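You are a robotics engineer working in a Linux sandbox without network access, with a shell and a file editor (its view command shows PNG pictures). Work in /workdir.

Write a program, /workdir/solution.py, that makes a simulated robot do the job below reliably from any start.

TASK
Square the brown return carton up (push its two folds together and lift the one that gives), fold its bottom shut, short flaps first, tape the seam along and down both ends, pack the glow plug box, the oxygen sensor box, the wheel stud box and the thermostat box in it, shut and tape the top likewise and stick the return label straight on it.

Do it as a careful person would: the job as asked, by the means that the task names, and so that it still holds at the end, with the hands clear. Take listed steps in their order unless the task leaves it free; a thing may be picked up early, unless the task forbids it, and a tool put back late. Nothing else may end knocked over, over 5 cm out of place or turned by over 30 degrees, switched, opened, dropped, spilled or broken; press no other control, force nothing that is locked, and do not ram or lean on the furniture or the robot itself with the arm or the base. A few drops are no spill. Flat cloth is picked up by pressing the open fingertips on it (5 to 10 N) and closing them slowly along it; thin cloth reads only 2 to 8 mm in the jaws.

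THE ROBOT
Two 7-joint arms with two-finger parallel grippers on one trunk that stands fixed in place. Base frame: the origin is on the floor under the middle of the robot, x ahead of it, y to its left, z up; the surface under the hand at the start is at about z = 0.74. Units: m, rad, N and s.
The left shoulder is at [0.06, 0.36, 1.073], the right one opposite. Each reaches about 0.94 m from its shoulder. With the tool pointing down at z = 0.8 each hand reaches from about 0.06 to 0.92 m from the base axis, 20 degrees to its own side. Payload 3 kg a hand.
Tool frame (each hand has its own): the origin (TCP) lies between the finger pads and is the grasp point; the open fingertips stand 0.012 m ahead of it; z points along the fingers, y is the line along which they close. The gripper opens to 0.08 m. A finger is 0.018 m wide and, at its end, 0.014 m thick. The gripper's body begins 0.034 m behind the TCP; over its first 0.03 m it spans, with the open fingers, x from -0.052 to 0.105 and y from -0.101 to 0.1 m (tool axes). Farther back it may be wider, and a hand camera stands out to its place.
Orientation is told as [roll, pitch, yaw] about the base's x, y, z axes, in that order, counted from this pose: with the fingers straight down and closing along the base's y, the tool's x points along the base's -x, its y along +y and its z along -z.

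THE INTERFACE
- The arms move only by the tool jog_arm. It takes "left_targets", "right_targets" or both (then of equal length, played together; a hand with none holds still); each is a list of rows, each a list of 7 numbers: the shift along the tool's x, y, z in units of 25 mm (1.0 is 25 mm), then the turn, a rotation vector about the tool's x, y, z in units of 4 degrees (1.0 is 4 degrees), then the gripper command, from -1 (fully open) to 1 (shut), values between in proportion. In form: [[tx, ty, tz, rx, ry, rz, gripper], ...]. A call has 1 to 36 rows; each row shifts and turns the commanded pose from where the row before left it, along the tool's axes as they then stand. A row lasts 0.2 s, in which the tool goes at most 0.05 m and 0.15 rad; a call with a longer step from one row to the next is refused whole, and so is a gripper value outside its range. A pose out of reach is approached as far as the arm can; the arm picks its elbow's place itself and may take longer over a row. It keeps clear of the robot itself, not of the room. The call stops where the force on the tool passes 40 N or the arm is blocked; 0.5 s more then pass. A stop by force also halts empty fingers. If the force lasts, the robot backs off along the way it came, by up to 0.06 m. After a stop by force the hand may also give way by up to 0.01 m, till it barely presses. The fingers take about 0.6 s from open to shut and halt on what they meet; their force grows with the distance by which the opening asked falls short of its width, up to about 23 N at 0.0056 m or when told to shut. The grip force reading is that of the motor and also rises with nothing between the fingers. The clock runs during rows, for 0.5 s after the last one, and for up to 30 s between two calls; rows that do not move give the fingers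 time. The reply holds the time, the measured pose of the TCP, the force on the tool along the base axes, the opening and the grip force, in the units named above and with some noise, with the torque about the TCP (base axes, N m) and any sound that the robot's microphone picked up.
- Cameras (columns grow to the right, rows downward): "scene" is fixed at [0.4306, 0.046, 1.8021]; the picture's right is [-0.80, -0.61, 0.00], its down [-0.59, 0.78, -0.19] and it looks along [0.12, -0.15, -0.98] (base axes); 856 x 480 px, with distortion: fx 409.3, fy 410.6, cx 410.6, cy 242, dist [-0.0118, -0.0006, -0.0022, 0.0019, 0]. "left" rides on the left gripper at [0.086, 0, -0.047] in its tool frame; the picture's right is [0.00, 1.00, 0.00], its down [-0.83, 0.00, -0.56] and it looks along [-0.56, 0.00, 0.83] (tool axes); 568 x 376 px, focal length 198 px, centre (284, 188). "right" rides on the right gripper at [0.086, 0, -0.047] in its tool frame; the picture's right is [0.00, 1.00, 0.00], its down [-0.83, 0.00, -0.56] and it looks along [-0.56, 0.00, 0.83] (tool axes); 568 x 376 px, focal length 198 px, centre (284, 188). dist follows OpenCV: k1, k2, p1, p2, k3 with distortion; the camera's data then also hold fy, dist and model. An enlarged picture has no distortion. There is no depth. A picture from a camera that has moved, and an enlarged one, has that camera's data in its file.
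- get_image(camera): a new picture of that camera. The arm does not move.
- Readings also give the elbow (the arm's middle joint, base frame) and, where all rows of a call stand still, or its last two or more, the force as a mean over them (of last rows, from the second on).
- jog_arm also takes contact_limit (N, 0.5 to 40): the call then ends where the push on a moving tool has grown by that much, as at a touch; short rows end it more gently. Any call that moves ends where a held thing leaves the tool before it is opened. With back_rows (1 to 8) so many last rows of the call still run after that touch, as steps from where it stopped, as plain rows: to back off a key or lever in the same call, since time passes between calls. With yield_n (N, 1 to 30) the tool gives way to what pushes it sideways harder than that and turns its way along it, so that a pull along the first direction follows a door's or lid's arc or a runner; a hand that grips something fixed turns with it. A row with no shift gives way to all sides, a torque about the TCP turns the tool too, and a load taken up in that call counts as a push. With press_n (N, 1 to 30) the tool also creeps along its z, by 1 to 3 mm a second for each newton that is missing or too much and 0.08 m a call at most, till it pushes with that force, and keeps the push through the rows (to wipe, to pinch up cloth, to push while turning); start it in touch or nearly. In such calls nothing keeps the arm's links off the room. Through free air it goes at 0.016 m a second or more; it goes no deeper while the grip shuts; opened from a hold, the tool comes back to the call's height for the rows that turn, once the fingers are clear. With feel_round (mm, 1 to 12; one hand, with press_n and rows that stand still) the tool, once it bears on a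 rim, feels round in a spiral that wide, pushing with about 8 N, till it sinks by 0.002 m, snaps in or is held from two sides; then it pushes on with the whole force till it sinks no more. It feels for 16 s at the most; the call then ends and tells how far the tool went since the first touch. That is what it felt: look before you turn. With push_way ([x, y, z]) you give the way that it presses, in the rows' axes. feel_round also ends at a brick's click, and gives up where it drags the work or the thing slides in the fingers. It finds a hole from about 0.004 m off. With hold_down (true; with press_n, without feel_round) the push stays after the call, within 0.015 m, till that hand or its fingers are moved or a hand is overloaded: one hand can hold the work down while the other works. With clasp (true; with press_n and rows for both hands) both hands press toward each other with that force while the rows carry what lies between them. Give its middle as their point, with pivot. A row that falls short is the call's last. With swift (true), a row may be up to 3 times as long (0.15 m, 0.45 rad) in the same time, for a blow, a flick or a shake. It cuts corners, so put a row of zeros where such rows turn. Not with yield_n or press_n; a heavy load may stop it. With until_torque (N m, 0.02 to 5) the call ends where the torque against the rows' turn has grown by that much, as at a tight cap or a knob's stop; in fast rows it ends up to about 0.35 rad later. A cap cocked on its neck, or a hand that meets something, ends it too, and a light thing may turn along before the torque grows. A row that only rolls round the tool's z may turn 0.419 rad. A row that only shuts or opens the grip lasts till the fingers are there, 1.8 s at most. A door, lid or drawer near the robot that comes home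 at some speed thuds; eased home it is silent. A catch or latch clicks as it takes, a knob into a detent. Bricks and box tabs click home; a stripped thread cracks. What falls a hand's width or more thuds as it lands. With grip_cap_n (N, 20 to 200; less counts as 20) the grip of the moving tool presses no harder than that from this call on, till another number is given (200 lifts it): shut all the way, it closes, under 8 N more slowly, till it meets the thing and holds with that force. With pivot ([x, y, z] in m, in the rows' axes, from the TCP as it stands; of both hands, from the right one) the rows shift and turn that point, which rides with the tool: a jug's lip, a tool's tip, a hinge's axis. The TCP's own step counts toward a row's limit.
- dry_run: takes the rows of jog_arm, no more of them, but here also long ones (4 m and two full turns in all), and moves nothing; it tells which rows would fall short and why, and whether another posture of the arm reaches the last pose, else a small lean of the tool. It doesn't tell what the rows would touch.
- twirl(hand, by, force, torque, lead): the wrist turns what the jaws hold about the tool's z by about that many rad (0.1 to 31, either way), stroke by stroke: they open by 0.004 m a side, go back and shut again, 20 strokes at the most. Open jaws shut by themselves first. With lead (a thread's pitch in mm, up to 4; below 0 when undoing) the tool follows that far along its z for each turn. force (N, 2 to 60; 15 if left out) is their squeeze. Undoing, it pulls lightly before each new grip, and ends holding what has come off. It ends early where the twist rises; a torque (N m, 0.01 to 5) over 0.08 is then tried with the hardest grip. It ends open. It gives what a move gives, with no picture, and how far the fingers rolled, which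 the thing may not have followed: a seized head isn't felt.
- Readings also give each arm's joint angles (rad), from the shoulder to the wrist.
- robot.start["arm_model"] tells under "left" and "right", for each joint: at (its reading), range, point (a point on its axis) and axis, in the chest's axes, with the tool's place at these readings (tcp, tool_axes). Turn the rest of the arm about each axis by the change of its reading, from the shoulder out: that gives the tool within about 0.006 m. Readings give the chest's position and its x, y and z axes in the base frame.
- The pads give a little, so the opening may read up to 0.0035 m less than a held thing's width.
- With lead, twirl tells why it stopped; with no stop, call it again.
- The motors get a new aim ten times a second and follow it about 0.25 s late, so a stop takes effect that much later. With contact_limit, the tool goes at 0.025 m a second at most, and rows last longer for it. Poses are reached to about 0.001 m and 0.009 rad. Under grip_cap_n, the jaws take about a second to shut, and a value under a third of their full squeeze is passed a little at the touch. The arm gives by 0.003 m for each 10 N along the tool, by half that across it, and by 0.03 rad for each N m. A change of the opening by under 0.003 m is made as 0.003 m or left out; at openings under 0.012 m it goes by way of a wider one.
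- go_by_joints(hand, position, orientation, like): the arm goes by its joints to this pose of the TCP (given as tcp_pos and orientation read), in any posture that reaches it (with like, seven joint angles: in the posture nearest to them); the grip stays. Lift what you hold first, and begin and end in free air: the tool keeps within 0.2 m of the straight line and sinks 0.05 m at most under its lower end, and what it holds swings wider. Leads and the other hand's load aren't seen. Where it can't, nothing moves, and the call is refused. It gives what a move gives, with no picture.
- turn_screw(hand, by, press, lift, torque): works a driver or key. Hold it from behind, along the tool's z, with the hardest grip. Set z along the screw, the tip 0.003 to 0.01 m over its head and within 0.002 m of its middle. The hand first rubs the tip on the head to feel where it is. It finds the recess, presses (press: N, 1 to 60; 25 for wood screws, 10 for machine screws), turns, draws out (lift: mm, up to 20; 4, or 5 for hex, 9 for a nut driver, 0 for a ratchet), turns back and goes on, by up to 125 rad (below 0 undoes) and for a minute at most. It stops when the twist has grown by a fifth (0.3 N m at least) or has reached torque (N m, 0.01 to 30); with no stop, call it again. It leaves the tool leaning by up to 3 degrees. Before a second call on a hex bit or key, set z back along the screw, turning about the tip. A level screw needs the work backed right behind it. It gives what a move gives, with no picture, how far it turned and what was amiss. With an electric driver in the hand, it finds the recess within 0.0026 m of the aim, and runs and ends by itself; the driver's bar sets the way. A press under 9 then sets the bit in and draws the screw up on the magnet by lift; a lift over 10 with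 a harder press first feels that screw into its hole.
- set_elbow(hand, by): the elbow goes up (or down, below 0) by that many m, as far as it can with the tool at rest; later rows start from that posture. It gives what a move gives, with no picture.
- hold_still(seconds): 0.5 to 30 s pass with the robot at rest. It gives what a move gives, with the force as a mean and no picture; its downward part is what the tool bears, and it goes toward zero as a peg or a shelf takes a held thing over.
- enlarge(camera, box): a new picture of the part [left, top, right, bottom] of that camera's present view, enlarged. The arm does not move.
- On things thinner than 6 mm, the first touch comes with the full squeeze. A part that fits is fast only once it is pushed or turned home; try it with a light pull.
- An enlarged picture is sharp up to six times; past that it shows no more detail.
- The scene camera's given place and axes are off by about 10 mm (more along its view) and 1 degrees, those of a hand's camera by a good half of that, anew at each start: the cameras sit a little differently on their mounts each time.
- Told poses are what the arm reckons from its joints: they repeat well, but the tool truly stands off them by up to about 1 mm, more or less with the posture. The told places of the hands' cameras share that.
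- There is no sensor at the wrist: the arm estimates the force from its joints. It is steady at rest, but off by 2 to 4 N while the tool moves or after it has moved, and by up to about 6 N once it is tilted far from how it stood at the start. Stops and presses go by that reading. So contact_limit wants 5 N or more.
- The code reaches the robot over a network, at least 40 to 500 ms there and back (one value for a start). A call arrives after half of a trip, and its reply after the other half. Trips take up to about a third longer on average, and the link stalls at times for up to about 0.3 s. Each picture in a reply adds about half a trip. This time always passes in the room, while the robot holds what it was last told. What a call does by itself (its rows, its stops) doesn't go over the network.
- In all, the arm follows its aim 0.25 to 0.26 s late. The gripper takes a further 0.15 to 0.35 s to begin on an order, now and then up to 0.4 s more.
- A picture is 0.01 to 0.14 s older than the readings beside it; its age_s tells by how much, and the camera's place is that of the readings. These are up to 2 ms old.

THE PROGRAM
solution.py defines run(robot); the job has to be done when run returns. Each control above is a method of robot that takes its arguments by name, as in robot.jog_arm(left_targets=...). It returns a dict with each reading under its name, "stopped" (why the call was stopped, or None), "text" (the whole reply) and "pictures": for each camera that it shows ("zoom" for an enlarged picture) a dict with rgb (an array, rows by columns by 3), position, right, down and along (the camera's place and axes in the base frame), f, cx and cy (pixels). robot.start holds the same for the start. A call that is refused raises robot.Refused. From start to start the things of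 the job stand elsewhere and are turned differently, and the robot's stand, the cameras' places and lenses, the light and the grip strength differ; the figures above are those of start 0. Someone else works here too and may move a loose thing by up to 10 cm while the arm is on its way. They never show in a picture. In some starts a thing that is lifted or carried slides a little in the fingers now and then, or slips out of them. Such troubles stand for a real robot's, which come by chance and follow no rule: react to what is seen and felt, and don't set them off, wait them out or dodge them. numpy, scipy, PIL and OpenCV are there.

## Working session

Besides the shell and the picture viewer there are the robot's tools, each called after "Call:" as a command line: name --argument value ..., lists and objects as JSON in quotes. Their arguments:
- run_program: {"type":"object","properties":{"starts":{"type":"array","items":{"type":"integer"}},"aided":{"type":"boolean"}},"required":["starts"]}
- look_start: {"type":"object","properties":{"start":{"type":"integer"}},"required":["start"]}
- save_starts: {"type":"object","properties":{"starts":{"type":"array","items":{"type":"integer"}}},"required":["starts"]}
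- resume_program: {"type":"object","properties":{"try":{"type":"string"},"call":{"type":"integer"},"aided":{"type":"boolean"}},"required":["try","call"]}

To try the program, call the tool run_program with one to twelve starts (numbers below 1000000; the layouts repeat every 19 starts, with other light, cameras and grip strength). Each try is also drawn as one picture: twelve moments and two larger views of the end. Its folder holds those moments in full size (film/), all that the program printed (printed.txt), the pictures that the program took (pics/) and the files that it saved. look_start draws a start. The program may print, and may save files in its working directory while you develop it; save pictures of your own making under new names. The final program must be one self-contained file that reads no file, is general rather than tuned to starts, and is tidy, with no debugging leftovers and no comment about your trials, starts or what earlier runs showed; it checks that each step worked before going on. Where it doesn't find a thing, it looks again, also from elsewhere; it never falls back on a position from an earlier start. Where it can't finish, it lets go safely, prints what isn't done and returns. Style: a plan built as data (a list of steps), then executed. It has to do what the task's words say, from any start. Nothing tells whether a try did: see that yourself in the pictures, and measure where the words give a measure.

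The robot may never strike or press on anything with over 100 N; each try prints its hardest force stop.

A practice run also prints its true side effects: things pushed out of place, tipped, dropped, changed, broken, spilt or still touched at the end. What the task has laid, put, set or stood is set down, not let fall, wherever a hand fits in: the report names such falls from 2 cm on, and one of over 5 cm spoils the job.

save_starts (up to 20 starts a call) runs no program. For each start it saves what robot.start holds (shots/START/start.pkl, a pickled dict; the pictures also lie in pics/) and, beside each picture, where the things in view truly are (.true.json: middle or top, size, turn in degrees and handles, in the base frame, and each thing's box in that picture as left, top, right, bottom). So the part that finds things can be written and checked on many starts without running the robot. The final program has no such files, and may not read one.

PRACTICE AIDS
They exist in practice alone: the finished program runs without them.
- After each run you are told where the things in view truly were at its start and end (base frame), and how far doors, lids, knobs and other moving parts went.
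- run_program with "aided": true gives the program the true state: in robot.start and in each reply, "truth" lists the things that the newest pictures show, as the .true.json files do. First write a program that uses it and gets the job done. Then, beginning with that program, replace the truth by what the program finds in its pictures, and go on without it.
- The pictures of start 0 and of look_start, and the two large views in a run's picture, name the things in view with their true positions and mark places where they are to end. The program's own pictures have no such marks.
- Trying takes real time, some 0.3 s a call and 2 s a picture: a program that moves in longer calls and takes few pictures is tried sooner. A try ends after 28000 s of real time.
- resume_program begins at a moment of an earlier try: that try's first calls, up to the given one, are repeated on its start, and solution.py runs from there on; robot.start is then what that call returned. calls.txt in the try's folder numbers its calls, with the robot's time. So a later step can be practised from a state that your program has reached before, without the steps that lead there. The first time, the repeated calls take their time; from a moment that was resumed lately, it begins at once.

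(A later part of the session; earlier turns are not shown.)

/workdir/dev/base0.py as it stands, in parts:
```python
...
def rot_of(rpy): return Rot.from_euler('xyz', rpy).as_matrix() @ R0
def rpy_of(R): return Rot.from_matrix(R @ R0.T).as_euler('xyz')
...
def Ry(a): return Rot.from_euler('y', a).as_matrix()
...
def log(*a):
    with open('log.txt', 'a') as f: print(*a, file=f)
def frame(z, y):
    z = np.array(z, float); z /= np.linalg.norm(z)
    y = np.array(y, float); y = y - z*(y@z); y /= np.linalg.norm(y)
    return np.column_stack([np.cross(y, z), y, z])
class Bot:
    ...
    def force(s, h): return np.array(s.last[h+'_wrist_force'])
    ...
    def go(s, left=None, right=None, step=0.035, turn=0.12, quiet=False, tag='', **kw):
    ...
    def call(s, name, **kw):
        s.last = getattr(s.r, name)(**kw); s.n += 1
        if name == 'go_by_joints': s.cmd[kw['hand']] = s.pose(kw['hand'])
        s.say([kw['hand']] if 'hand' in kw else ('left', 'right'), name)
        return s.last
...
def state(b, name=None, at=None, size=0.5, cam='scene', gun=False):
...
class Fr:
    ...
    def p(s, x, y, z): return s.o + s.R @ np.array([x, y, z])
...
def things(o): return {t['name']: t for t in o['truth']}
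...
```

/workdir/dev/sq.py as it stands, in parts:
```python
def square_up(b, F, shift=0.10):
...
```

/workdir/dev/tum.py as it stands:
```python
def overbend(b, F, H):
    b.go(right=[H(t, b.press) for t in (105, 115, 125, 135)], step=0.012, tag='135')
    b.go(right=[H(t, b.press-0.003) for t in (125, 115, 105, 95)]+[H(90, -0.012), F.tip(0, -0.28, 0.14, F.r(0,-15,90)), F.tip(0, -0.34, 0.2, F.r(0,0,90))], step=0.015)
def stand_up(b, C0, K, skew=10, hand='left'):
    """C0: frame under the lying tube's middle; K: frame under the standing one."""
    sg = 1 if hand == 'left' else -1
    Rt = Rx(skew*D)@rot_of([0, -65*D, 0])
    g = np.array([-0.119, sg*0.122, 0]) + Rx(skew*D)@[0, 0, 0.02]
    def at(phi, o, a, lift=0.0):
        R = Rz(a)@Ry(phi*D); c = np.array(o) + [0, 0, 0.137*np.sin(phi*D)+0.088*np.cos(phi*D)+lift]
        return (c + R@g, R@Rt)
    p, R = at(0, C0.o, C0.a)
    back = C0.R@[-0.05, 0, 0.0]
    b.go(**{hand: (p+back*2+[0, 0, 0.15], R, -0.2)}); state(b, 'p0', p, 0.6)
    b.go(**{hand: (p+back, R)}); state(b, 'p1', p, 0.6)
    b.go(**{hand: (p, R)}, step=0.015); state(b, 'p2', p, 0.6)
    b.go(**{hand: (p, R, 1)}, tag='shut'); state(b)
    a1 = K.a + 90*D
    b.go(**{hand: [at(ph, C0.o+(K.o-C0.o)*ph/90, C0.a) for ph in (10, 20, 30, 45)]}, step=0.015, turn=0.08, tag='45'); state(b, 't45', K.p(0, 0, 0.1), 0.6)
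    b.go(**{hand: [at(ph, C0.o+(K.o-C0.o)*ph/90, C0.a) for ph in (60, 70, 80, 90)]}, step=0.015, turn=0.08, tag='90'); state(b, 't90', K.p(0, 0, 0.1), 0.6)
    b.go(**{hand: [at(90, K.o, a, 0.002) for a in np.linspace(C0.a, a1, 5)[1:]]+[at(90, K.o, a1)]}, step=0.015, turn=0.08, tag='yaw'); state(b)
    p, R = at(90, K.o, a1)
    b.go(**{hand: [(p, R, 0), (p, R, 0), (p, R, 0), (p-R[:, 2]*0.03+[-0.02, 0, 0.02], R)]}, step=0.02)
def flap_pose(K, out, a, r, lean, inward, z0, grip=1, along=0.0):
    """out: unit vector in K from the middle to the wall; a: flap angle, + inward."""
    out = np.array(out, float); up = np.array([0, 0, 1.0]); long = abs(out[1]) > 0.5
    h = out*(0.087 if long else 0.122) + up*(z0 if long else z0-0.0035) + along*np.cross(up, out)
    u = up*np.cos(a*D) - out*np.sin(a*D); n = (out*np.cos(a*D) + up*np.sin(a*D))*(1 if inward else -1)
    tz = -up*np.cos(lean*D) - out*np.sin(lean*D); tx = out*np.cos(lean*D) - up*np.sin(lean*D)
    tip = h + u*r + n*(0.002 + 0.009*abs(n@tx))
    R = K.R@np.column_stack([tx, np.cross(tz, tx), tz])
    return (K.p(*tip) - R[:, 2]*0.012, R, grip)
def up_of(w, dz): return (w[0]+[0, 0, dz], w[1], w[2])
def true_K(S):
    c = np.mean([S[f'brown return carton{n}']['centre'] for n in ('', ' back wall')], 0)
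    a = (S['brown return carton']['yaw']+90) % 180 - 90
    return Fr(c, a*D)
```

View /workdir/view/a.png

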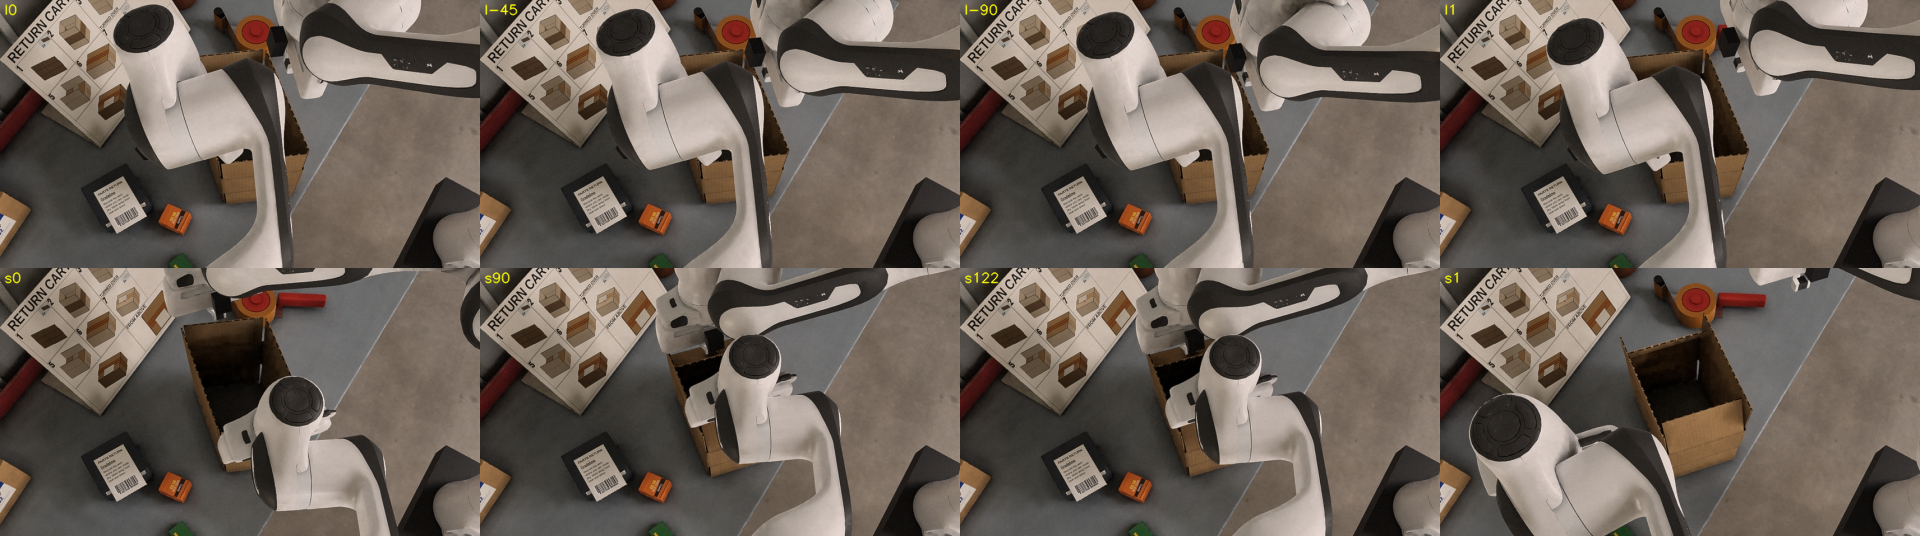

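```bash
cd /workdir/dev
python - <<'E'
s=open('base0.py').read()
s+='''
SHOULDER = {'left': np.array([0.06, 0.36, 1.073]), 'right': np.array([0.06, -0.36, 1.073])}
def reach(h, w):
    d = w[0] - w[1][:, 2]*0.207 - SHOULDER[h]; a = d@w[1][:, 2]; r = np.sqrt(max(0, d@d - a*a))
    return 0.719 - np.hypot(a, r-0.088)
'''
open('base0.py','w').write(s)
s=open('tum.py').read()
i=s.index('def flap_pose'); j=s.index('def up_of')
s=s[:i]+'''UP = np.array([0, 0, 1.0])
def flap_pose(K, out, a, r, lean, z0, ydir, mu=0, along=0.0):
    """Open hand astride the wall; its inner finger touches the flap's outside."""
    out = np.array(out, float); long = abs(out[1]) > 0.5
    h = out*(0.087 if long else 0.122) + UP*(z0 if long else z0-0.0035) + np.array([along, 0, 0])
    u = UP*np.cos(a*D) - out*np.sin(a*D); n = out*np.cos(a*D) + UP*np.sin(a*D)
    yo = out*np.cos(lean*D) - UP*np.sin(lean*D)
    R = frame(-UP*np.cos(lean*D) - out*np.sin(lean*D), yo*np.sign(out@ydir))@Ry(-mu*D)
    tip = h + u*r + n*(0.002 + 0.007*abs(n@yo) + 0.009*abs(n@R[:, 0]))
    return (K.p(*(tip + yo*0.047 - R[:, 2]*0.012)), K.R@R, -1)
def hold_pose(K, z, along=-0.06, mu=25):
    R = frame(-UP, [0, 1, 0])@Ry(-mu*D)
    return (K.p(*(np.array([along, 0, z+0.009*np.sin(mu*D)]) - R[:, 2]*0.012)), K.R@R, -1)
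'''+s[j:]
s=s.replace("""    b.go(**{hand: (p+back*2+[0, 0, 0.15], R, -0.2)}); state(b, 'p0', p, 0.6)
    b.go(**{hand: (p+back, R)}); state(b, 'p1', p, 0.6)
    b.go(**{hand: (p, R)}, step=0.015); state(b, 'p2', p, 0.6)
""","""    b.go(**{hand: [(p+back+[0, 0, 0.14], R@Ry(35*D), -0.2), (p+back*0.8, R)]})
    b.go(**{hand: (p, R)}, step=0.015)
""").replace("; state(b, 't45', K.p(0, 0, 0.1), 0.6)","").replace("; state(b, 't90', K.p(0, 0, 0.1), 0.6)","")
open('tum.py','w').write(s)
E
cat > fold.py <<'E'
def short_ways(K, z0, As):
    r = lambda a: np.interp(a, [0, 90], [0.055, 0.042])
    return dict(left=[flap_pose(K, [-1, 0, 0], a, r(a), 30, z0, [-1, 0, 0]) for a in As], right=[flap_pose(K, [1, 0, 0], a, r(a), 30, z0, [-1, 0, 0]) for a in As])
def long_ways(K, z0, As):
    r = lambda a: np.interp(a, [0, 75], [0.055, 0.04])
    return dict(left=[flap_pose(K, [0, 1, 0], a, r(a), 30, z0, [0, 1, 0], 25, -0.06) for a in As], right=[flap_pose(K, [0, -1, 0], a, r(a), 30, z0, [0, 1, 0], 0, -0.06) for a in As])
def raised(ways, dz): return {h: [up_of(w, dz) for w in v] for h, v in ways.items()}
def fold(b, K, z0):
    at = K.p(0, 0, z0)
    b.go(**raised(short_ways(K, z0, [-25]), 0.12), quiet=True)
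    b.go(**short_ways(K, z0, [-25]), step=0.03)
    b.go(**short_ways(K, z0, [-10, 5, 20, 40, 60, 75, 90]), step=0.01, tag='90'); state(b, 's90', at, 0.6)
    b.go(**short_ways(K, z0, [102, 114]), step=0.008, tag='114'); state(b, 's114', at, 0.6)
    b.go(**short_ways(K, z0, [100, 85, 70]), step=0.008, tag='back')
    b.go(**raised(short_ways(K, z0, [70]), 0.14), quiet=True)
    K = true_K(state(b, 's1', at, 0.6))
    b.go(**raised(long_ways(K, z0, [-25]), 0.12), quiet=True)
    b.go(**long_ways(K, z0, [-25]), step=0.03)
    b.go(**long_ways(K, z0, [-10, 5, 20, 40, 60, 78]), step=0.01, tag='78'); state(b, 'l78', at, 0.6)
    b.go(**long_ways(K, z0, [60, 45]), step=0.01, tag='back')
    b.go(**raised(long_ways(K, z0, [45]), 0.07), quiet=True)
    b.go(right=([0.5, -0.55, 1.1], rot_of([0, 0, 0])), quiet=True)
    K = true_K(state(b, 'l1', at, 0.6))
    log('RESUME', b.n)
    b.go(left=hold_pose(K, z0+0.08), quiet=True)
    for dz in (0.02, 0.008, 0.003, 0.0, -0.003):
        b.go(left=hold_pose(K, z0+dz), step=0.01, tag=f'hold{dz}'); state(b)
        if b.force('left')[2] > 18: break
    return K
E
cat > e5.py <<'E'
def run(robot):
    b = Bot(robot)
    T = things(robot.start)
    c = T['brown return carton']
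    F = Fr(c['centre'], (c['yaw']+90)*D)
    H = square_up(b, F)
    overbend(b, F, H)
    b.go(right=([0.48, -0.55, 1.05], rot_of([0, 0, 0])), left=([0.5, 0.15, 1.1], rot_of([0, 0, 0])), quiet=True)
    S = state(b)
    c = S['brown return carton']; F = Fr(c['centre'], (c['yaw']+90)*D); skew = 90-S['brown return carton left wall']['now']
    C0 = Fr(F.p(0, -0.085*np.sin(skew*D), 0), F.a); K = Fr([0.595, -0.23], -48*D)
    stand_up(b, C0, K, skew, 'right')
    b.go(right=([0.6, -0.5, 1.14], rot_of([0, 0, 0])), quiet=True)
    K = true_K(state(b, 'up', K.p(0, 0, 0.1), 0.6)); log('K', K.o, K.a/D, 'RESUME', b.n)
    fold(b, K, 0.1865)
    state(b, 'held', K.p(0, 0, 0.15), 0.5); state(b, 'heldl', cam='left')
E
cat base0.py sq.py tum.py fold.py e5.py > ../solution.py
cat > /tmp/t.py <<'E'
exec(open('/workdir/solution.py').read())
K=Fr([0.605,-0.22],-55*D)
for nm,f in (('short',short_ways),('long',long_ways)):
    for dz in (0,0.12):
        for h,v in raised(f(K,0.1865,[-25,40,90]),dz).items(): print(nm,dz,h,[round(reach(h,w),3) for w in v], np.round(rpy_of(v[0][1])/D))
print(reach('left',hold_pose(K,0.19)), np.round(rpy_of(hold_pose(K,0.19)[1])/D))
E
python /tmp/t.py
```

```text
short 0 left [np.float64(0.298), np.float64(0.24), np.float64(0.226)] [-30.   0.  35.]
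short 0 right [np.float64(0.068), np.float64(0.109), np.float64(0.122)] [30.  0. 35.]
short 0.12 left [np.float64(0.276), np.float64(0.222), np.float64(0.217)] [-30.   0.  35.]
short 0.12 right [np.float64(0.041), np.float64(0.082), np.float64(0.101)] [30.  0. 35.]
long 0 left [np.float64(0.069), np.float64(0.095), np.float64(0.103)] [-32. -21. -42.]
long 0 right [np.float64(0.503), np.float64(0.451), np.float64(0.439)] [ 30.   0. -55.]
long 0.12 left [np.float64(0.052), np.float64(0.079), np.float64(0.092)] [-32. -21. -42.]
long 0.12 right [np.float64(0.46), np.float64(0.418), np.float64(0.421)] [ 30.   0. -55.]
0.15329783773184102 [ -0. -25. -55.]
```

Call:
run_program --starts '[12]' --aided true

```text
start 12: the program ran to its end; ended at 100 s after 68 calls; force stops 8, the hardest at 56 N; side effects: pr carton back bottom is still touched; picture: runs/020_start12/film.png
truly, at the start (base frame, m): brown return carton middle [0.596, -0.26, 0.742], turned -98.0 degrees; glow plug box middle [0.579, 0.056, 0.754], turned -21.0 degrees; brown return carton inside top [0.552, -0.253, 0.828], turned -98.0 degrees; oxygen sensor box middle [0.533, 0.187, 0.762], turned 28.0 degrees; wheel stud box middle [0.679, -0.04, 0.76], turned 98.0 degrees; thermostat box middle [0.667, 0.234, 0.765], turned -20.0 degrees; return label middle [0.792, 0.004, 0.815], turned -116.0 degrees; brown return carton left wall middle [0.601, -0.225, 0.749], turned to 2.0 degrees (shut 90.0, open 0.0); brown return carton left bottom flap middle [0.512, -0.212, 0.749], turned to 0.0 degrees (shut 90.0, open 0.0); brown return carton front bottom flap middle [0.503, -0.246, 0.742], turned to 0.0 degrees (shut 90.0, open 0.0); brown return carton back wall middle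 [0.571, -0.428, 0.752], turned to 178.0 degrees (shut 90.0, open 0.0); brown return carton back bottom flap middle [0.479, -0.414, 0.752], turned to 0.0 degrees (shut 90.0, open 0.0); brown return carton left top flap middle [0.69, -0.238, 0.749], turned to 0.0 degrees (shut 90.0, open 0.0); brown return carton front top flap middle [0.689, -0.274, 0.742], turned to 0.0 degrees (shut 90.0, open 0.0); brown return carton back top flap middle [0.664, -0.442, 0.752], turned to 0.0 degrees (shut 90.0, open 0.0); label feeder middle [0.815, -0.007, 0.777], turned -116.0 degrees
truly, at the end (base frame, m): brown return carton middle [0.518, -0.302, 0.876], turned -33.0 degrees; glow plug box middle [0.579, 0.056, 0.754], turned -21.0 degrees; oxygen sensor box middle [0.533, 0.187, 0.762], turned 28.0 degrees; wheel stud box middle [0.679, -0.04, 0.76], turned 98.0 degrees; thermostat box middle [0.667, 0.234, 0.765], turned -20.0 degrees; return label middle [0.792, 0.004, 0.815], turned -116.0 degrees; brown return carton back bottom flap middle [0.618, -0.161, 0.97], turned to 0.2 degrees (shut 90.0, open 0.0); brown return carton left bottom flap middle [0.495, -0.185, 0.947], turned to 56.3 degrees (shut 90.0, open 0.0); brown return carton back wall middle [0.618, -0.161, 0.876], turned to 92.4 degrees (shut 90.0, open 0.0); brown return carton left wall middle [0.466, -0.165, 0.876], turned to 87.6 degrees (shut 90.0, open 0.0); brown return carton front bottom flap middle [0.518, -0.302, 0.97], turned to 0.6 degrees (shut 90.0, open 0.0); brown return carton right bottom flap middle [0.641, -0.278, 0.948], turned to 54.4 degrees (shut 90.0, open 0.0); brown return carton right wall middle [0.67, -0.298, 0.876], turned to 87.6 degrees (shut 90.0, open 0.0); brown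 return carton back top flap middle [0.618, -0.161, 0.783], turned to 1.2 degrees (shut 90.0, open 0.0); brown return carton left top flap middle [0.466, -0.165, 0.787], turned to 0.0 degrees (shut 90.0, open 0.0); brown return carton front top flap middle [0.518, -0.302, 0.783], turned to 0.7 degrees (shut 90.0, open 0.0)
truly, parts that move: brown return carton left wall turns from 90 (shut) to 0 (open) degrees: 2 at the start, 2 to 135 on the way, 87.6 at the end; brown return carton left bottom flap turns from 90 (shut) to 0 (open) degrees: 0 at the start, 0 to 106.1 on the way, 56.3 at the end; brown return carton front bottom flap turns from 90 (shut) to 0 (open) degrees: 0 at the start, -2.3 to 4 on the way, 0.6 at the end; brown return carton back wall turns from 90 (shut) to 0 (open) degrees: 178 at the start, 45 to 178 on the way, 92.4 at the end; brown return carton back bottom flap turns from 90 (shut) to 0 (open) degrees: 0 at the start, -3.4 to 4 on the way, 0.2 at the end; brown return carton left top flap turns from 90 (shut) to 0 (open) degrees: 0 at the start, 0 to 0 on the way, 0 at the end; brown return carton front top flap turns from 90 (shut) to 0 (open) degrees: 0 at the start, -1.4 to 1.4 on the way, 0.7 at the end; brown return carton back top flap turns from 90 (shut) to 0 (open) degrees: 0 at the start, -0.1 to 1.9 on the way, 1.2 at the end
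```

```bash
cd /workdir/dev; ./L | sed -n '/ 135 /,$p'; ./M 4 480 up s90 s114 s1 l78 l1 held heldl
```

```text
#23 135 r e=[0.2,-0.2,4.0] a=0.4 F=[-2.9,-4.2,8.0] gap=0.0
#24  r e=[-0.4,-0.6,1.0] a=0.1 F=[-1.0,1.4,-0.7] gap=0.0
#26   S None bbf=0 btf=0 bw=111 fbf=0.2 ftf=0.1 lbf=0 ltf=0 lw=69 rbf=0 root=[0.584,-0.363,0.742] yaw=-98.0 tilt=0
#27  r e=[-0.8,-1.2,1.3] a=0.2 F=[-1.0,0.1,-1.9] gap=0.0483
#28  r e=[-0.5,-0.5,0.2] a=0.2 F=[1.0,2.1,-2.6] gap=0.0483
#29 shut r e=[-0.4,-0.8,0.0] a=0.1 F=[0.8,2.0,-3.1] gap=0.0034
#30   S None bbf=0 btf=0 bw=111 fbf=0.2 ftf=0.1 lbf=0 ltf=0 lw=69 rbf=-0.2 root=[0.584,-0.362,0.742] yaw=-98.0 tilt=0
#31 45 r e=[-0.1,-1.2,1.0] a=0.4 F=[-0.6,0.0,-2.1] gap=0.0034
#32 90 r e=[-1.1,-0.7,0.5] a=0.2 F=[-1.5,0.2,-1.1] gap=0.0034
#33 yaw r e=[-0.7,-1.3,0.9] a=0.2 F=[-0.4,-2.5,0.4] gap=0.0034
#34   S None bbf=0 btf=0 bw=101.3 fbf=0.2 lbf=0 lw=78.7 rbf=-0.5 root=[0.526,-0.252,0.878] yaw=-58.0 tilt=90 rtf=-0 rw=78.7
#35  r e=[-0.2,-1.0,0.1] a=0.0 F=[-0.5,-2.8,-2.3] gap=0.0405
#38   S up bbf=0 bw=101.3 fbf=0.2 lbf=0 ltf=0 lw=78.7 rbf=-0.4 root=[0.526,-0.252,0.876] yaw=-58.0 tilt=90 rtf=-0 rw=78.7
K [ 0.607 -0.221  0.74 ] -58.00000000000001 RESUME 38
#40  l e=[0.2,-0.1,-0.1] a=0.3 F=[-1.0,-0.7,0.2] gap=0.0799
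#40  r e=[-1.0,-1.2,0.8] a=0.1 F=[-1.3,3.2,-2.0] gap=0.0799
#41 90 l e=[1.9,-1.9,7.3] a=1.4 F=[1.2,-3.2,12.0] gap=0.0799
#41 90 r e=[-1.2,1.2,6.0] a=1.0 F=[-2.9,4.7,12.0] gap=0.0799
#42   S s90 bbf=-3.4 bw=92.8 fbf=-2.3 lbf=76.4 ltf=0 lw=87.2 rbf=79.2 root=[0.531,-0.262,0.876] yaw=-60.0 tilt=90 rtf=-0 rw=87.2
#43 114 l e=[2.1,-1.4,3.7] a=0.8 F=[2.1,-4.0,5.3] gap=0.0799
#43 114 r e=[-1.1,-0.3,2.5] a=0.5 F=[-2.8,0.6,4.5] gap=0.0799
#44   S s114 bbf=-1.4 bw=92.2 fbf=-1.5 lbf=106.1 ltf=0 lw=87.8 rbf=108.1 root=[0.531,-0.263,0.876] yaw=-60.0 tilt=90 rtf=-0 rw=87.8
#45 back l e=[0.1,0.7,0.2] a=0.3 F=[-0.8,0.2,-1.3] gap=0.0799
#45 back r e=[-1.1,-1.6,0.3] a=0.2 F=[-2.8,-0.8,-0.3] gap=0.0799
#47   S s1 bbf=-1.4 bw=92.3 fbf=-1.5 lbf=54 ltf=0 lw=87.7 rbf=55 root=[0.531,-0.263,0.876] yaw=-60.0 tilt=90 rtf=-0 rw=87.7
#49  l e=[0.6,0.0,-0.1] a=0.1 F=[0.8,-2.2,-0.3] gap=0.0799
#49  r e=[-1.3,-1.4,0.4] a=0.2 F=[-1.6,2.5,-1.7] gap=0.0799
#50 78 l e=[41.7,29.4,39.6] a=2.2 F=[11.3,4.3,-0.1] gap=0.0779
#50 78 r e=[-23.8,-18.4,40.4] a=3.0 F=[-9.1,-4.9,-1.4] gap=0.0779
   ! stopped in row 9 (right hand): the force on the tool passed its limit at 56 N (the readings are from after the stop); the commanded pose is now the measured one
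#51   S l78 bbf=3.9 btf=0.9 bw=90.1 fbf=3.9 ftf=-0.8 lbf=54.1 ltf=0 lw=89.9 rbf=55 root=[0.54,-0.26,0.877] yaw=-60.0 tilt=90
#52 back l e=[32.5,28.7,17.5] a=3.0 F=[10.0,4.8,-1.3] gap=0.0779
#52 back r e=[-14.4,-13.1,16.7] a=4.1 F=[-9.8,-5.0,-1.3] gap=0.0779
   ! stopped in row 4 (right hand): the force on the tool passed its limit at 51 N (the readings are from after the stop); the commanded pose is now the measured one
#55   S l1 bbf=0.9 btf=1.2 bw=92.2 fbf=0.9 lbf=53.7 lw=87.8 rbf=54.4 root=[0.536,-0.263,0.876] yaw=-46.0 tilt=90 rw=87.8
RESUME 55
#57 hold0.02 l e=[-2.9,-5.0,25.2] a=2.0 F=[0.1,-2.1,0.6] gap=0.0799
   ! stopped in row 7 (left hand): the force on the tool passed its limit at 46 N (the readings are from after the stop); the commanded pose is now the measured one
#58   S None bbf=0.6 btf=-0.1 bw=92.2 fbf=0.9 lbf=54.7 ltf=0 lw=87.8 rbf=54.4 root=[0.51,-0.306,0.877] yaw=-34.0 tilt=90 rw=87.8
#59 hold0.008 l e=[0.1,-4.2,36.7] a=2.2 F=[-1.9,-1.4,2.8] gap=0.0799
   ! stopped in row 4 (left hand): the force on the tool passed its limit at 51 N (the readings are from after the stop); the commanded pose is now the measured one
#60   S None bbf=0.6 btf=1.9 bw=92.2 fbf=0.8 lbf=55.4 ltf=0 lw=87.8 rbf=54.4 root=[0.513,-0.303,0.877] yaw=-34.0 tilt=90 rw=87.8
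#61 hold0.003 l e=[2.2,-3.7,41.6] a=2.6 F=[-1.6,-1.5,4.9] gap=0.0799
   ! stopped in row 5 (left hand): the force on the tool passed its limit at 51 N (the readings are from after the stop); the commanded pose is now the measured one
#62   S None bbf=0.4 btf=1.2 bw=92.3 fbf=0.8 lbf=55.6 ltf=0 lw=87.7 rbf=54.4 root=[0.517,-0.303,0.876] yaw=-33.0 tilt=90 rw=87.7
#63 hold0.0 l e=[3.0,-4.1,44.8] a=2.6 F=[0.7,-2.1,5.3] gap=0.0799
   ! stopped in row 4 (left hand): the force on the tool passed its limit at 50 N (the readings are from after the stop); the commanded pose is now the measured one
#64   S None bbf=0.5 btf=1.4 bw=92.3 fbf=0.6 lbf=55.8 ltf=0 lw=87.7 rbf=54.4 root=[0.518,-0.303,0.877] yaw=-33.0 tilt=90 rw=87.7
#65 hold-0.003 l e=[4.5,-4.0,47.6] a=3.0 F=[0.3,-1.3,6.0] gap=0.0799
   ! stopped in row 4 (left hand): the force on the tool passed its limit at 54 N (the readings are from after the stop); the commanded pose is now the measured one
#66   S None bbf=0.2 btf=1.3 bw=92.4 fbf=0.6 lbf=56.3 ltf=0 lw=87.6 rbf=54.4 root=[0.518,-0.302,0.876] yaw=-33.0 tilt=90 rw=87.6
#67   S held bbf=0.2 btf=1.2 bw=92.4 fbf=0.6 ftf=0.7 lbf=56.3 ltf=0 lw=87.6 rbf=54.4 root=[0.518,-0.302,0.876] yaw=-33.0 tilt=90
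#68   S heldl bbf=0.2 btf=1.2 bw=92.4 fbf=0.6 ftf=0.7 lbf=56.3 ltf=0 lw=87.6 rbf=54.4 root=[0.518,-0.302,0.876] yaw=-33.0 tilt=90
```

View /workdir/view/a.png

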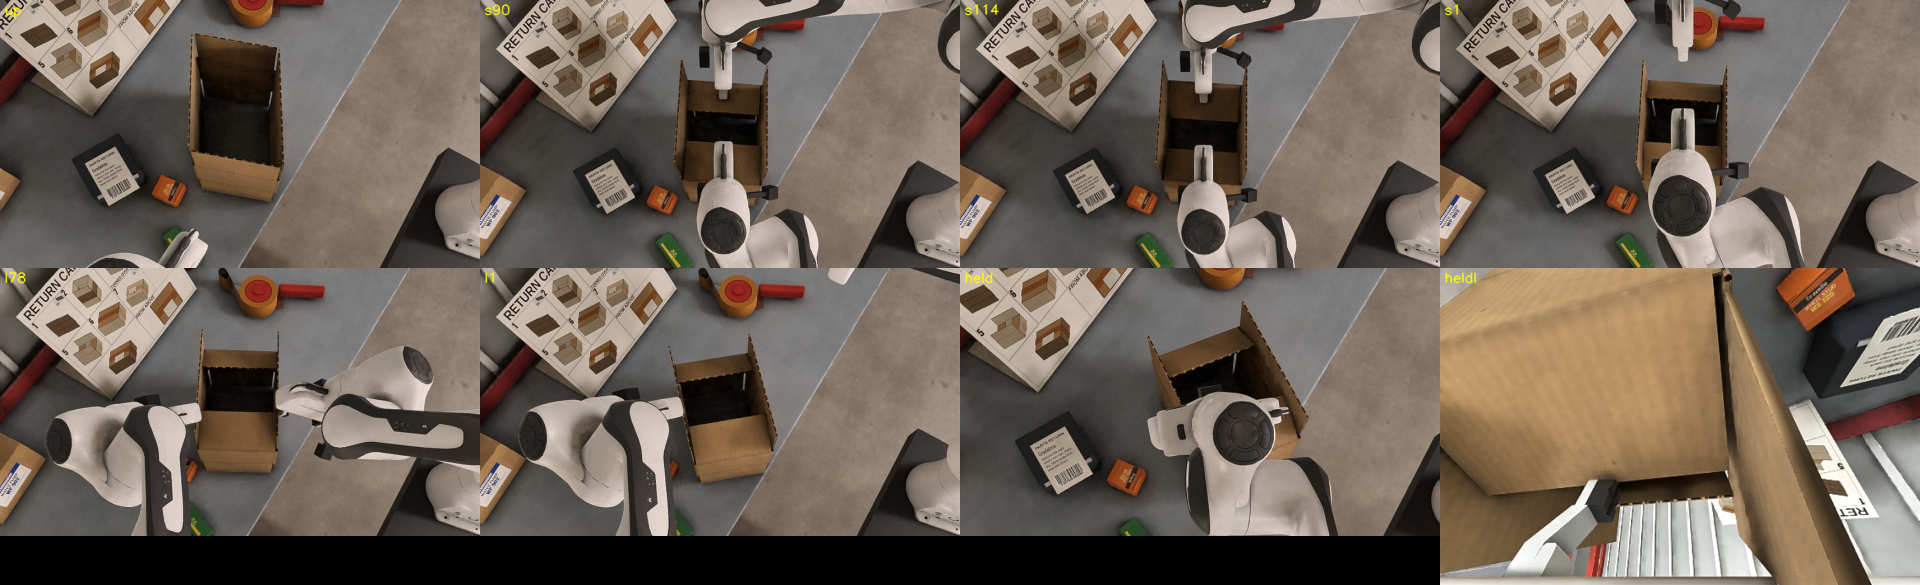

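```bash
cd /workdir/dev; grep -n "" ../runs/020_start12/calls.txt | sed -n '42,46p'; cat > e6.py <<'E'
def run(robot):
    b = Bot(robot)
    K = Fr([0.610, -0.222], -60*D); z0 = 0.1865
    def ways(As, r=0.036):
        return dict(left=[flap_pose(K, [-1, 0, 0], a, r, 25, z0, [-1, 0, 0]) for a in As], right=[flap_pose(K, [1, 0, 0], a, r, 25, z0, [-1, 0, 0]) for a in As])
    def back():
        b.go(**ways([100, 80, 60, 35]), step=0.008, quiet=True); state(b, None)
    state(b)
    b.call('hold_still', seconds=25); state(b)
    back()
    b.call('hold_still', seconds=10); state(b)
    for top, wait in ((130, 0), (150, 0), (150, 0), (150, 10), (170, 0)):
        b.go(**ways([60, 80, 100, 115, top]), step=0.008, tag=f'top{top}')
        if wait: b.call('hold_still', seconds=wait)
        state(b)
        b.go(**ways([115]), step=0.008, quiet=True)
        back()
    b.go(**ways([0], 0.05), step=0.008, quiet=True); state(b)
E
cat base0.py sq.py tum.py fold.py e6.py > ../solution.py
```

```text
42:42 71.2 s enlarge
43:43 72.3 s jog_arm
44:44 72.4 s enlarge
45:45 74.4 s jog_arm
46:46 75.8 s jog_arm
```

Call:
resume_program --try "020_start12" --call 43 --aided true

```text
start 12: the program ran to its end; ended at 158 s after 35 calls; force stops 0; side effects: none; picture: runs/021_start12/film.png
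truly, at the start (base frame, m): brown return carton middle [0.596, -0.26, 0.742], turned -98.0 degrees; glow plug box middle [0.579, 0.056, 0.754], turned -21.0 degrees; brown return carton inside top [0.552, -0.253, 0.828], turned -98.0 degrees; oxygen sensor box middle [0.533, 0.187, 0.762], turned 28.0 degrees; wheel stud box middle [0.679, -0.04, 0.76], turned 98.0 degrees; thermostat box middle [0.667, 0.234, 0.765], turned -20.0 degrees; return label middle [0.792, 0.004, 0.815], turned -116.0 degrees; brown return carton left wall middle [0.601, -0.225, 0.749], turned to 2.0 degrees (shut 90.0, open 0.0); brown return carton left bottom flap middle [0.512, -0.212, 0.749], turned to 0.0 degrees (shut 90.0, open 0.0); brown return carton front bottom flap middle [0.503, -0.246, 0.742], turned to 0.0 degrees (shut 90.0, open 0.0); brown return carton back wall middle [0.571, -0.428, 0.752], turned to 178.0 degrees (shut 90.0, open 0.0); brown return carton back bottom flap middle [0.479, -0.414, 0.752], turned to 0.0 degrees (shut 90.0, open 0.0); brown return carton left top flap middle [0.69, -0.238, 0.749], turned to 0.0 degrees (shut 90.0, open 0.0); brown return carton front top flap middle [0.689, -0.274, 0.742], turned to 0.0 degrees (shut 90.0, open 0.0); brown return carton back top flap middle [0.664, -0.442, 0.752], turned to 0.0 degrees (shut 90.0, open 0.0); label feeder middle [0.815, -0.007, 0.777], turned -116.0 degrees
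truly, at the end (base frame, m): brown return carton middle [0.531, -0.26, 0.876], turned -61.0 degrees; glow plug box middle [0.579, 0.056, 0.754], turned -21.0 degrees; brown return carton inside top [0.607, -0.218, 0.921], turned -61.0 degrees; oxygen sensor box middle [0.533, 0.187, 0.762], turned 28.0 degrees; wheel stud box middle [0.679, -0.04, 0.76], turned 98.0 degrees; thermostat box middle [0.667, 0.234, 0.765], turned -20.0 degrees; return label middle [0.792, 0.004, 0.815], turned -116.0 degrees; brown return carton left wall middle [0.549, -0.114, 0.876], turned to 87.7 degrees (shut 90.0, open 0.0); brown return carton right wall middle [0.668, -0.327, 0.876], turned to 87.7 degrees (shut 90.0, open 0.0); brown return carton left bottom flap middle [0.568, -0.152, 0.914], turned to 102.4 degrees (shut 90.0, open 0.0); brown return carton right bottom flap middle [0.649, -0.29, 0.914], turned to 102.6 degrees (shut 90.0, open 0.0); brown return carton left top flap middle [0.549, -0.115, 0.787], turned to 0.0 degrees (shut 90.0, open 0.0); brown return carton right top flap middle [0.668, -0.327, 0.787], turned to -0.0 degrees (shut 90.0, open 0.0); brown return carton front bottom flap middle [0.53, -0.261, 0.97], turned to -1.4 degrees (shut 90.0, open 0.0); brown return carton back bottom flap middle [0.687, -0.181, 0.97], turned to -1.3 degrees (shut 90.0, open 0.0); brown return carton back wall middle [0.686, -0.181, 0.876], turned to 92.3 degrees (shut 90.0, open 0.0)
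truly, parts that move: brown return carton left wall turns from 90 (shut) to 0 (open) degrees: 2 at the start, 2 to 135 on the way, 87.7 at the end; brown return carton left bottom flap turns from 90 (shut) to 0 (open) degrees: 0 at the start, 0 to 172 on the way, 102.4 at the end; brown return carton front bottom flap turns from 90 (shut) to 0 (open) degrees: 0 at the start, -2.3 to 0.2 on the way, -1.4 at the end; brown return carton back wall turns from 90 (shut) to 0 (open) degrees: 178 at the start, 45 to 178 on the way, 92.3 at the end; brown return carton back bottom flap turns from 90 (shut) to 0 (open) degrees: 0 at the start, -3.4 to 0 on the way, -1.3 at the end; brown return carton left top flap turns from 90 (shut) to 0 (open) degrees: 0 at the start, 0 to 0 on the way, 0 at the end; brown return carton front top flap turns from 90 (shut) to 0 (open) degrees: 0 at the start, 0 to 1.4 on the way, 0.6 at the end; brown return carton back top flap turns from 90 (shut) to 0 (open) degrees: 0 at the start, 0 to 1.4 on the way, 1.4 at the end
```

```bash
cd /workdir/dev; ./L | sed 's/root=.*//'
```

```text
#1   S None bbf=-1.4 btf=0.3 bw=92.2 fbf=-1.5 lbf=106.1 ltf=0 lw=87.8 rbf=108.1 
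#2 hold_still l e=[-0.7,0.3,-0.9] a=0.3 F=[0.9,-3.6,3.6] gap=0.0799
#2 hold_still r e=[-0.1,-0.1,-0.4] a=0.1 F=[-3.0,0.5,3.9] gap=0.0799
#3   S None bbf=-1.3 btf=0.1 bw=92.3 fbf=-1.5 lbf=107.8 ltf=0 lw=87.7 rbf=108.8 
#5   S None bbf=-1.3 bw=92.4 fbf=-1.5 ftf=0.3 lbf=64.7 ltf=0 lw=87.6 rbf=65.2 
#6 hold_still l e=[-1.7,0.9,-3.4] a=0.8 F=[1.8,-2.8,-1.4] gap=0.0799
#6 hold_still r e=[-0.3,-0.4,-2.3] a=0.3 F=[-3.3,1.1,-1.7] gap=0.0799
#7   S None bbf=-1.3 bw=92.4 fbf=-1.5 ftf=0.3 lbf=64.7 ltf=0 lw=87.6 rbf=65.2 
#8 top130 l e=[-1.0,0.9,-0.1] a=0.1 F=[-0.5,-1.0,6.7] gap=0.0799
#8 top130 r e=[-0.2,-0.7,0.7] a=0.2 F=[-3.7,2.9,5.5] gap=0.0799
#9   S None bbf=-1.3 bw=92.3 fbf=-1.5 ftf=0.4 lbf=128.9 ltf=0 lw=87.7 rbf=129.6 
#12   S None bbf=-1.3 bw=92.3 fbf=-1.4 ftf=0.5 lbf=70.1 ltf=0 lw=87.7 rbf=70.6 
#13 top150 l e=[-0.7,-0.0,-0.4] a=0.1 F=[1.2,-3.2,4.2] gap=0.0799
#13 top150 r e=[-0.5,0.3,-0.3] a=0.2 F=[-2.4,4.5,3.8] gap=0.0799
#14   S None bbf=-1.3 bw=92.2 fbf=-1.4 lbf=147.6 ltf=0 lw=87.8 rbf=151 
#17   S None bbf=-1.3 bw=92.3 fbf=-1.4 ftf=0.6 lbf=77.6 ltf=0 lw=87.7 rbf=79 
#18 top150 l e=[-1.1,0.8,-0.5] a=0.1 F=[-0.4,-3.4,3.7] gap=0.0799
#18 top150 r e=[-0.8,1.3,-1.0] a=0.2 F=[-1.2,2.3,3.4] gap=0.0799
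#19   S None bbf=-1.3 bw=92.4 fbf=-1.4 lbf=149 ltf=0 lw=87.6 rbf=150.4 
#22   S None bbf=-1.3 bw=92.3 fbf=-1.4 lbf=89.8 ltf=0 lw=87.7 rbf=87.8 
#23 top150 l e=[-1.0,0.7,-0.8] a=0.2 F=[0.2,-3.2,4.9] gap=0.0799
#23 top150 r e=[-0.1,0.4,-0.8] a=0.2 F=[-4.4,4.3,4.2] gap=0.0799
#24 hold_still l e=[-1.0,0.6,-1.0] a=0.2 F=[0.4,-3.2,4.7] gap=0.0799
#24 hold_still r e=[-0.1,0.3,-0.9] a=0.2 F=[-3.9,4.2,3.8] gap=0.0799
#25   S None bbf=-1.3 bw=92.3 fbf=-1.4 lbf=147 ltf=0 lw=87.7 rbf=154.3 
#28   S None bbf=-1.3 bw=92.3 fbf=-1.4 ftf=0.9 lbf=96 ltf=0 lw=87.7 rbf=96.8 
#29 top170 l e=[0.1,-1.0,1.6] a=0.2 F=[5.0,-9.6,5.8] gap=0.0799
#29 top170 r e=[-1.2,5.6,2.1] a=0.2 F=[-10.0,10.9,10.0] gap=0.0802
#30   S None bbf=-1.3 bw=91.9 fbf=-1.4 lbf=172 ltf=0 lw=88.1 rbf=172 
#33   S None bbf=-1.3 bw=92.3 fbf=-1.4 ftf=0.6 lbf=102.4 ltf=0 lw=87.7 rbf=102.6 
#35   S None bbf=-1.3 bw=92.3 fbf=-1.4 ftf=0.6 lbf=102.4 ltf=0 lw=87.7 rbf=102.6 
```

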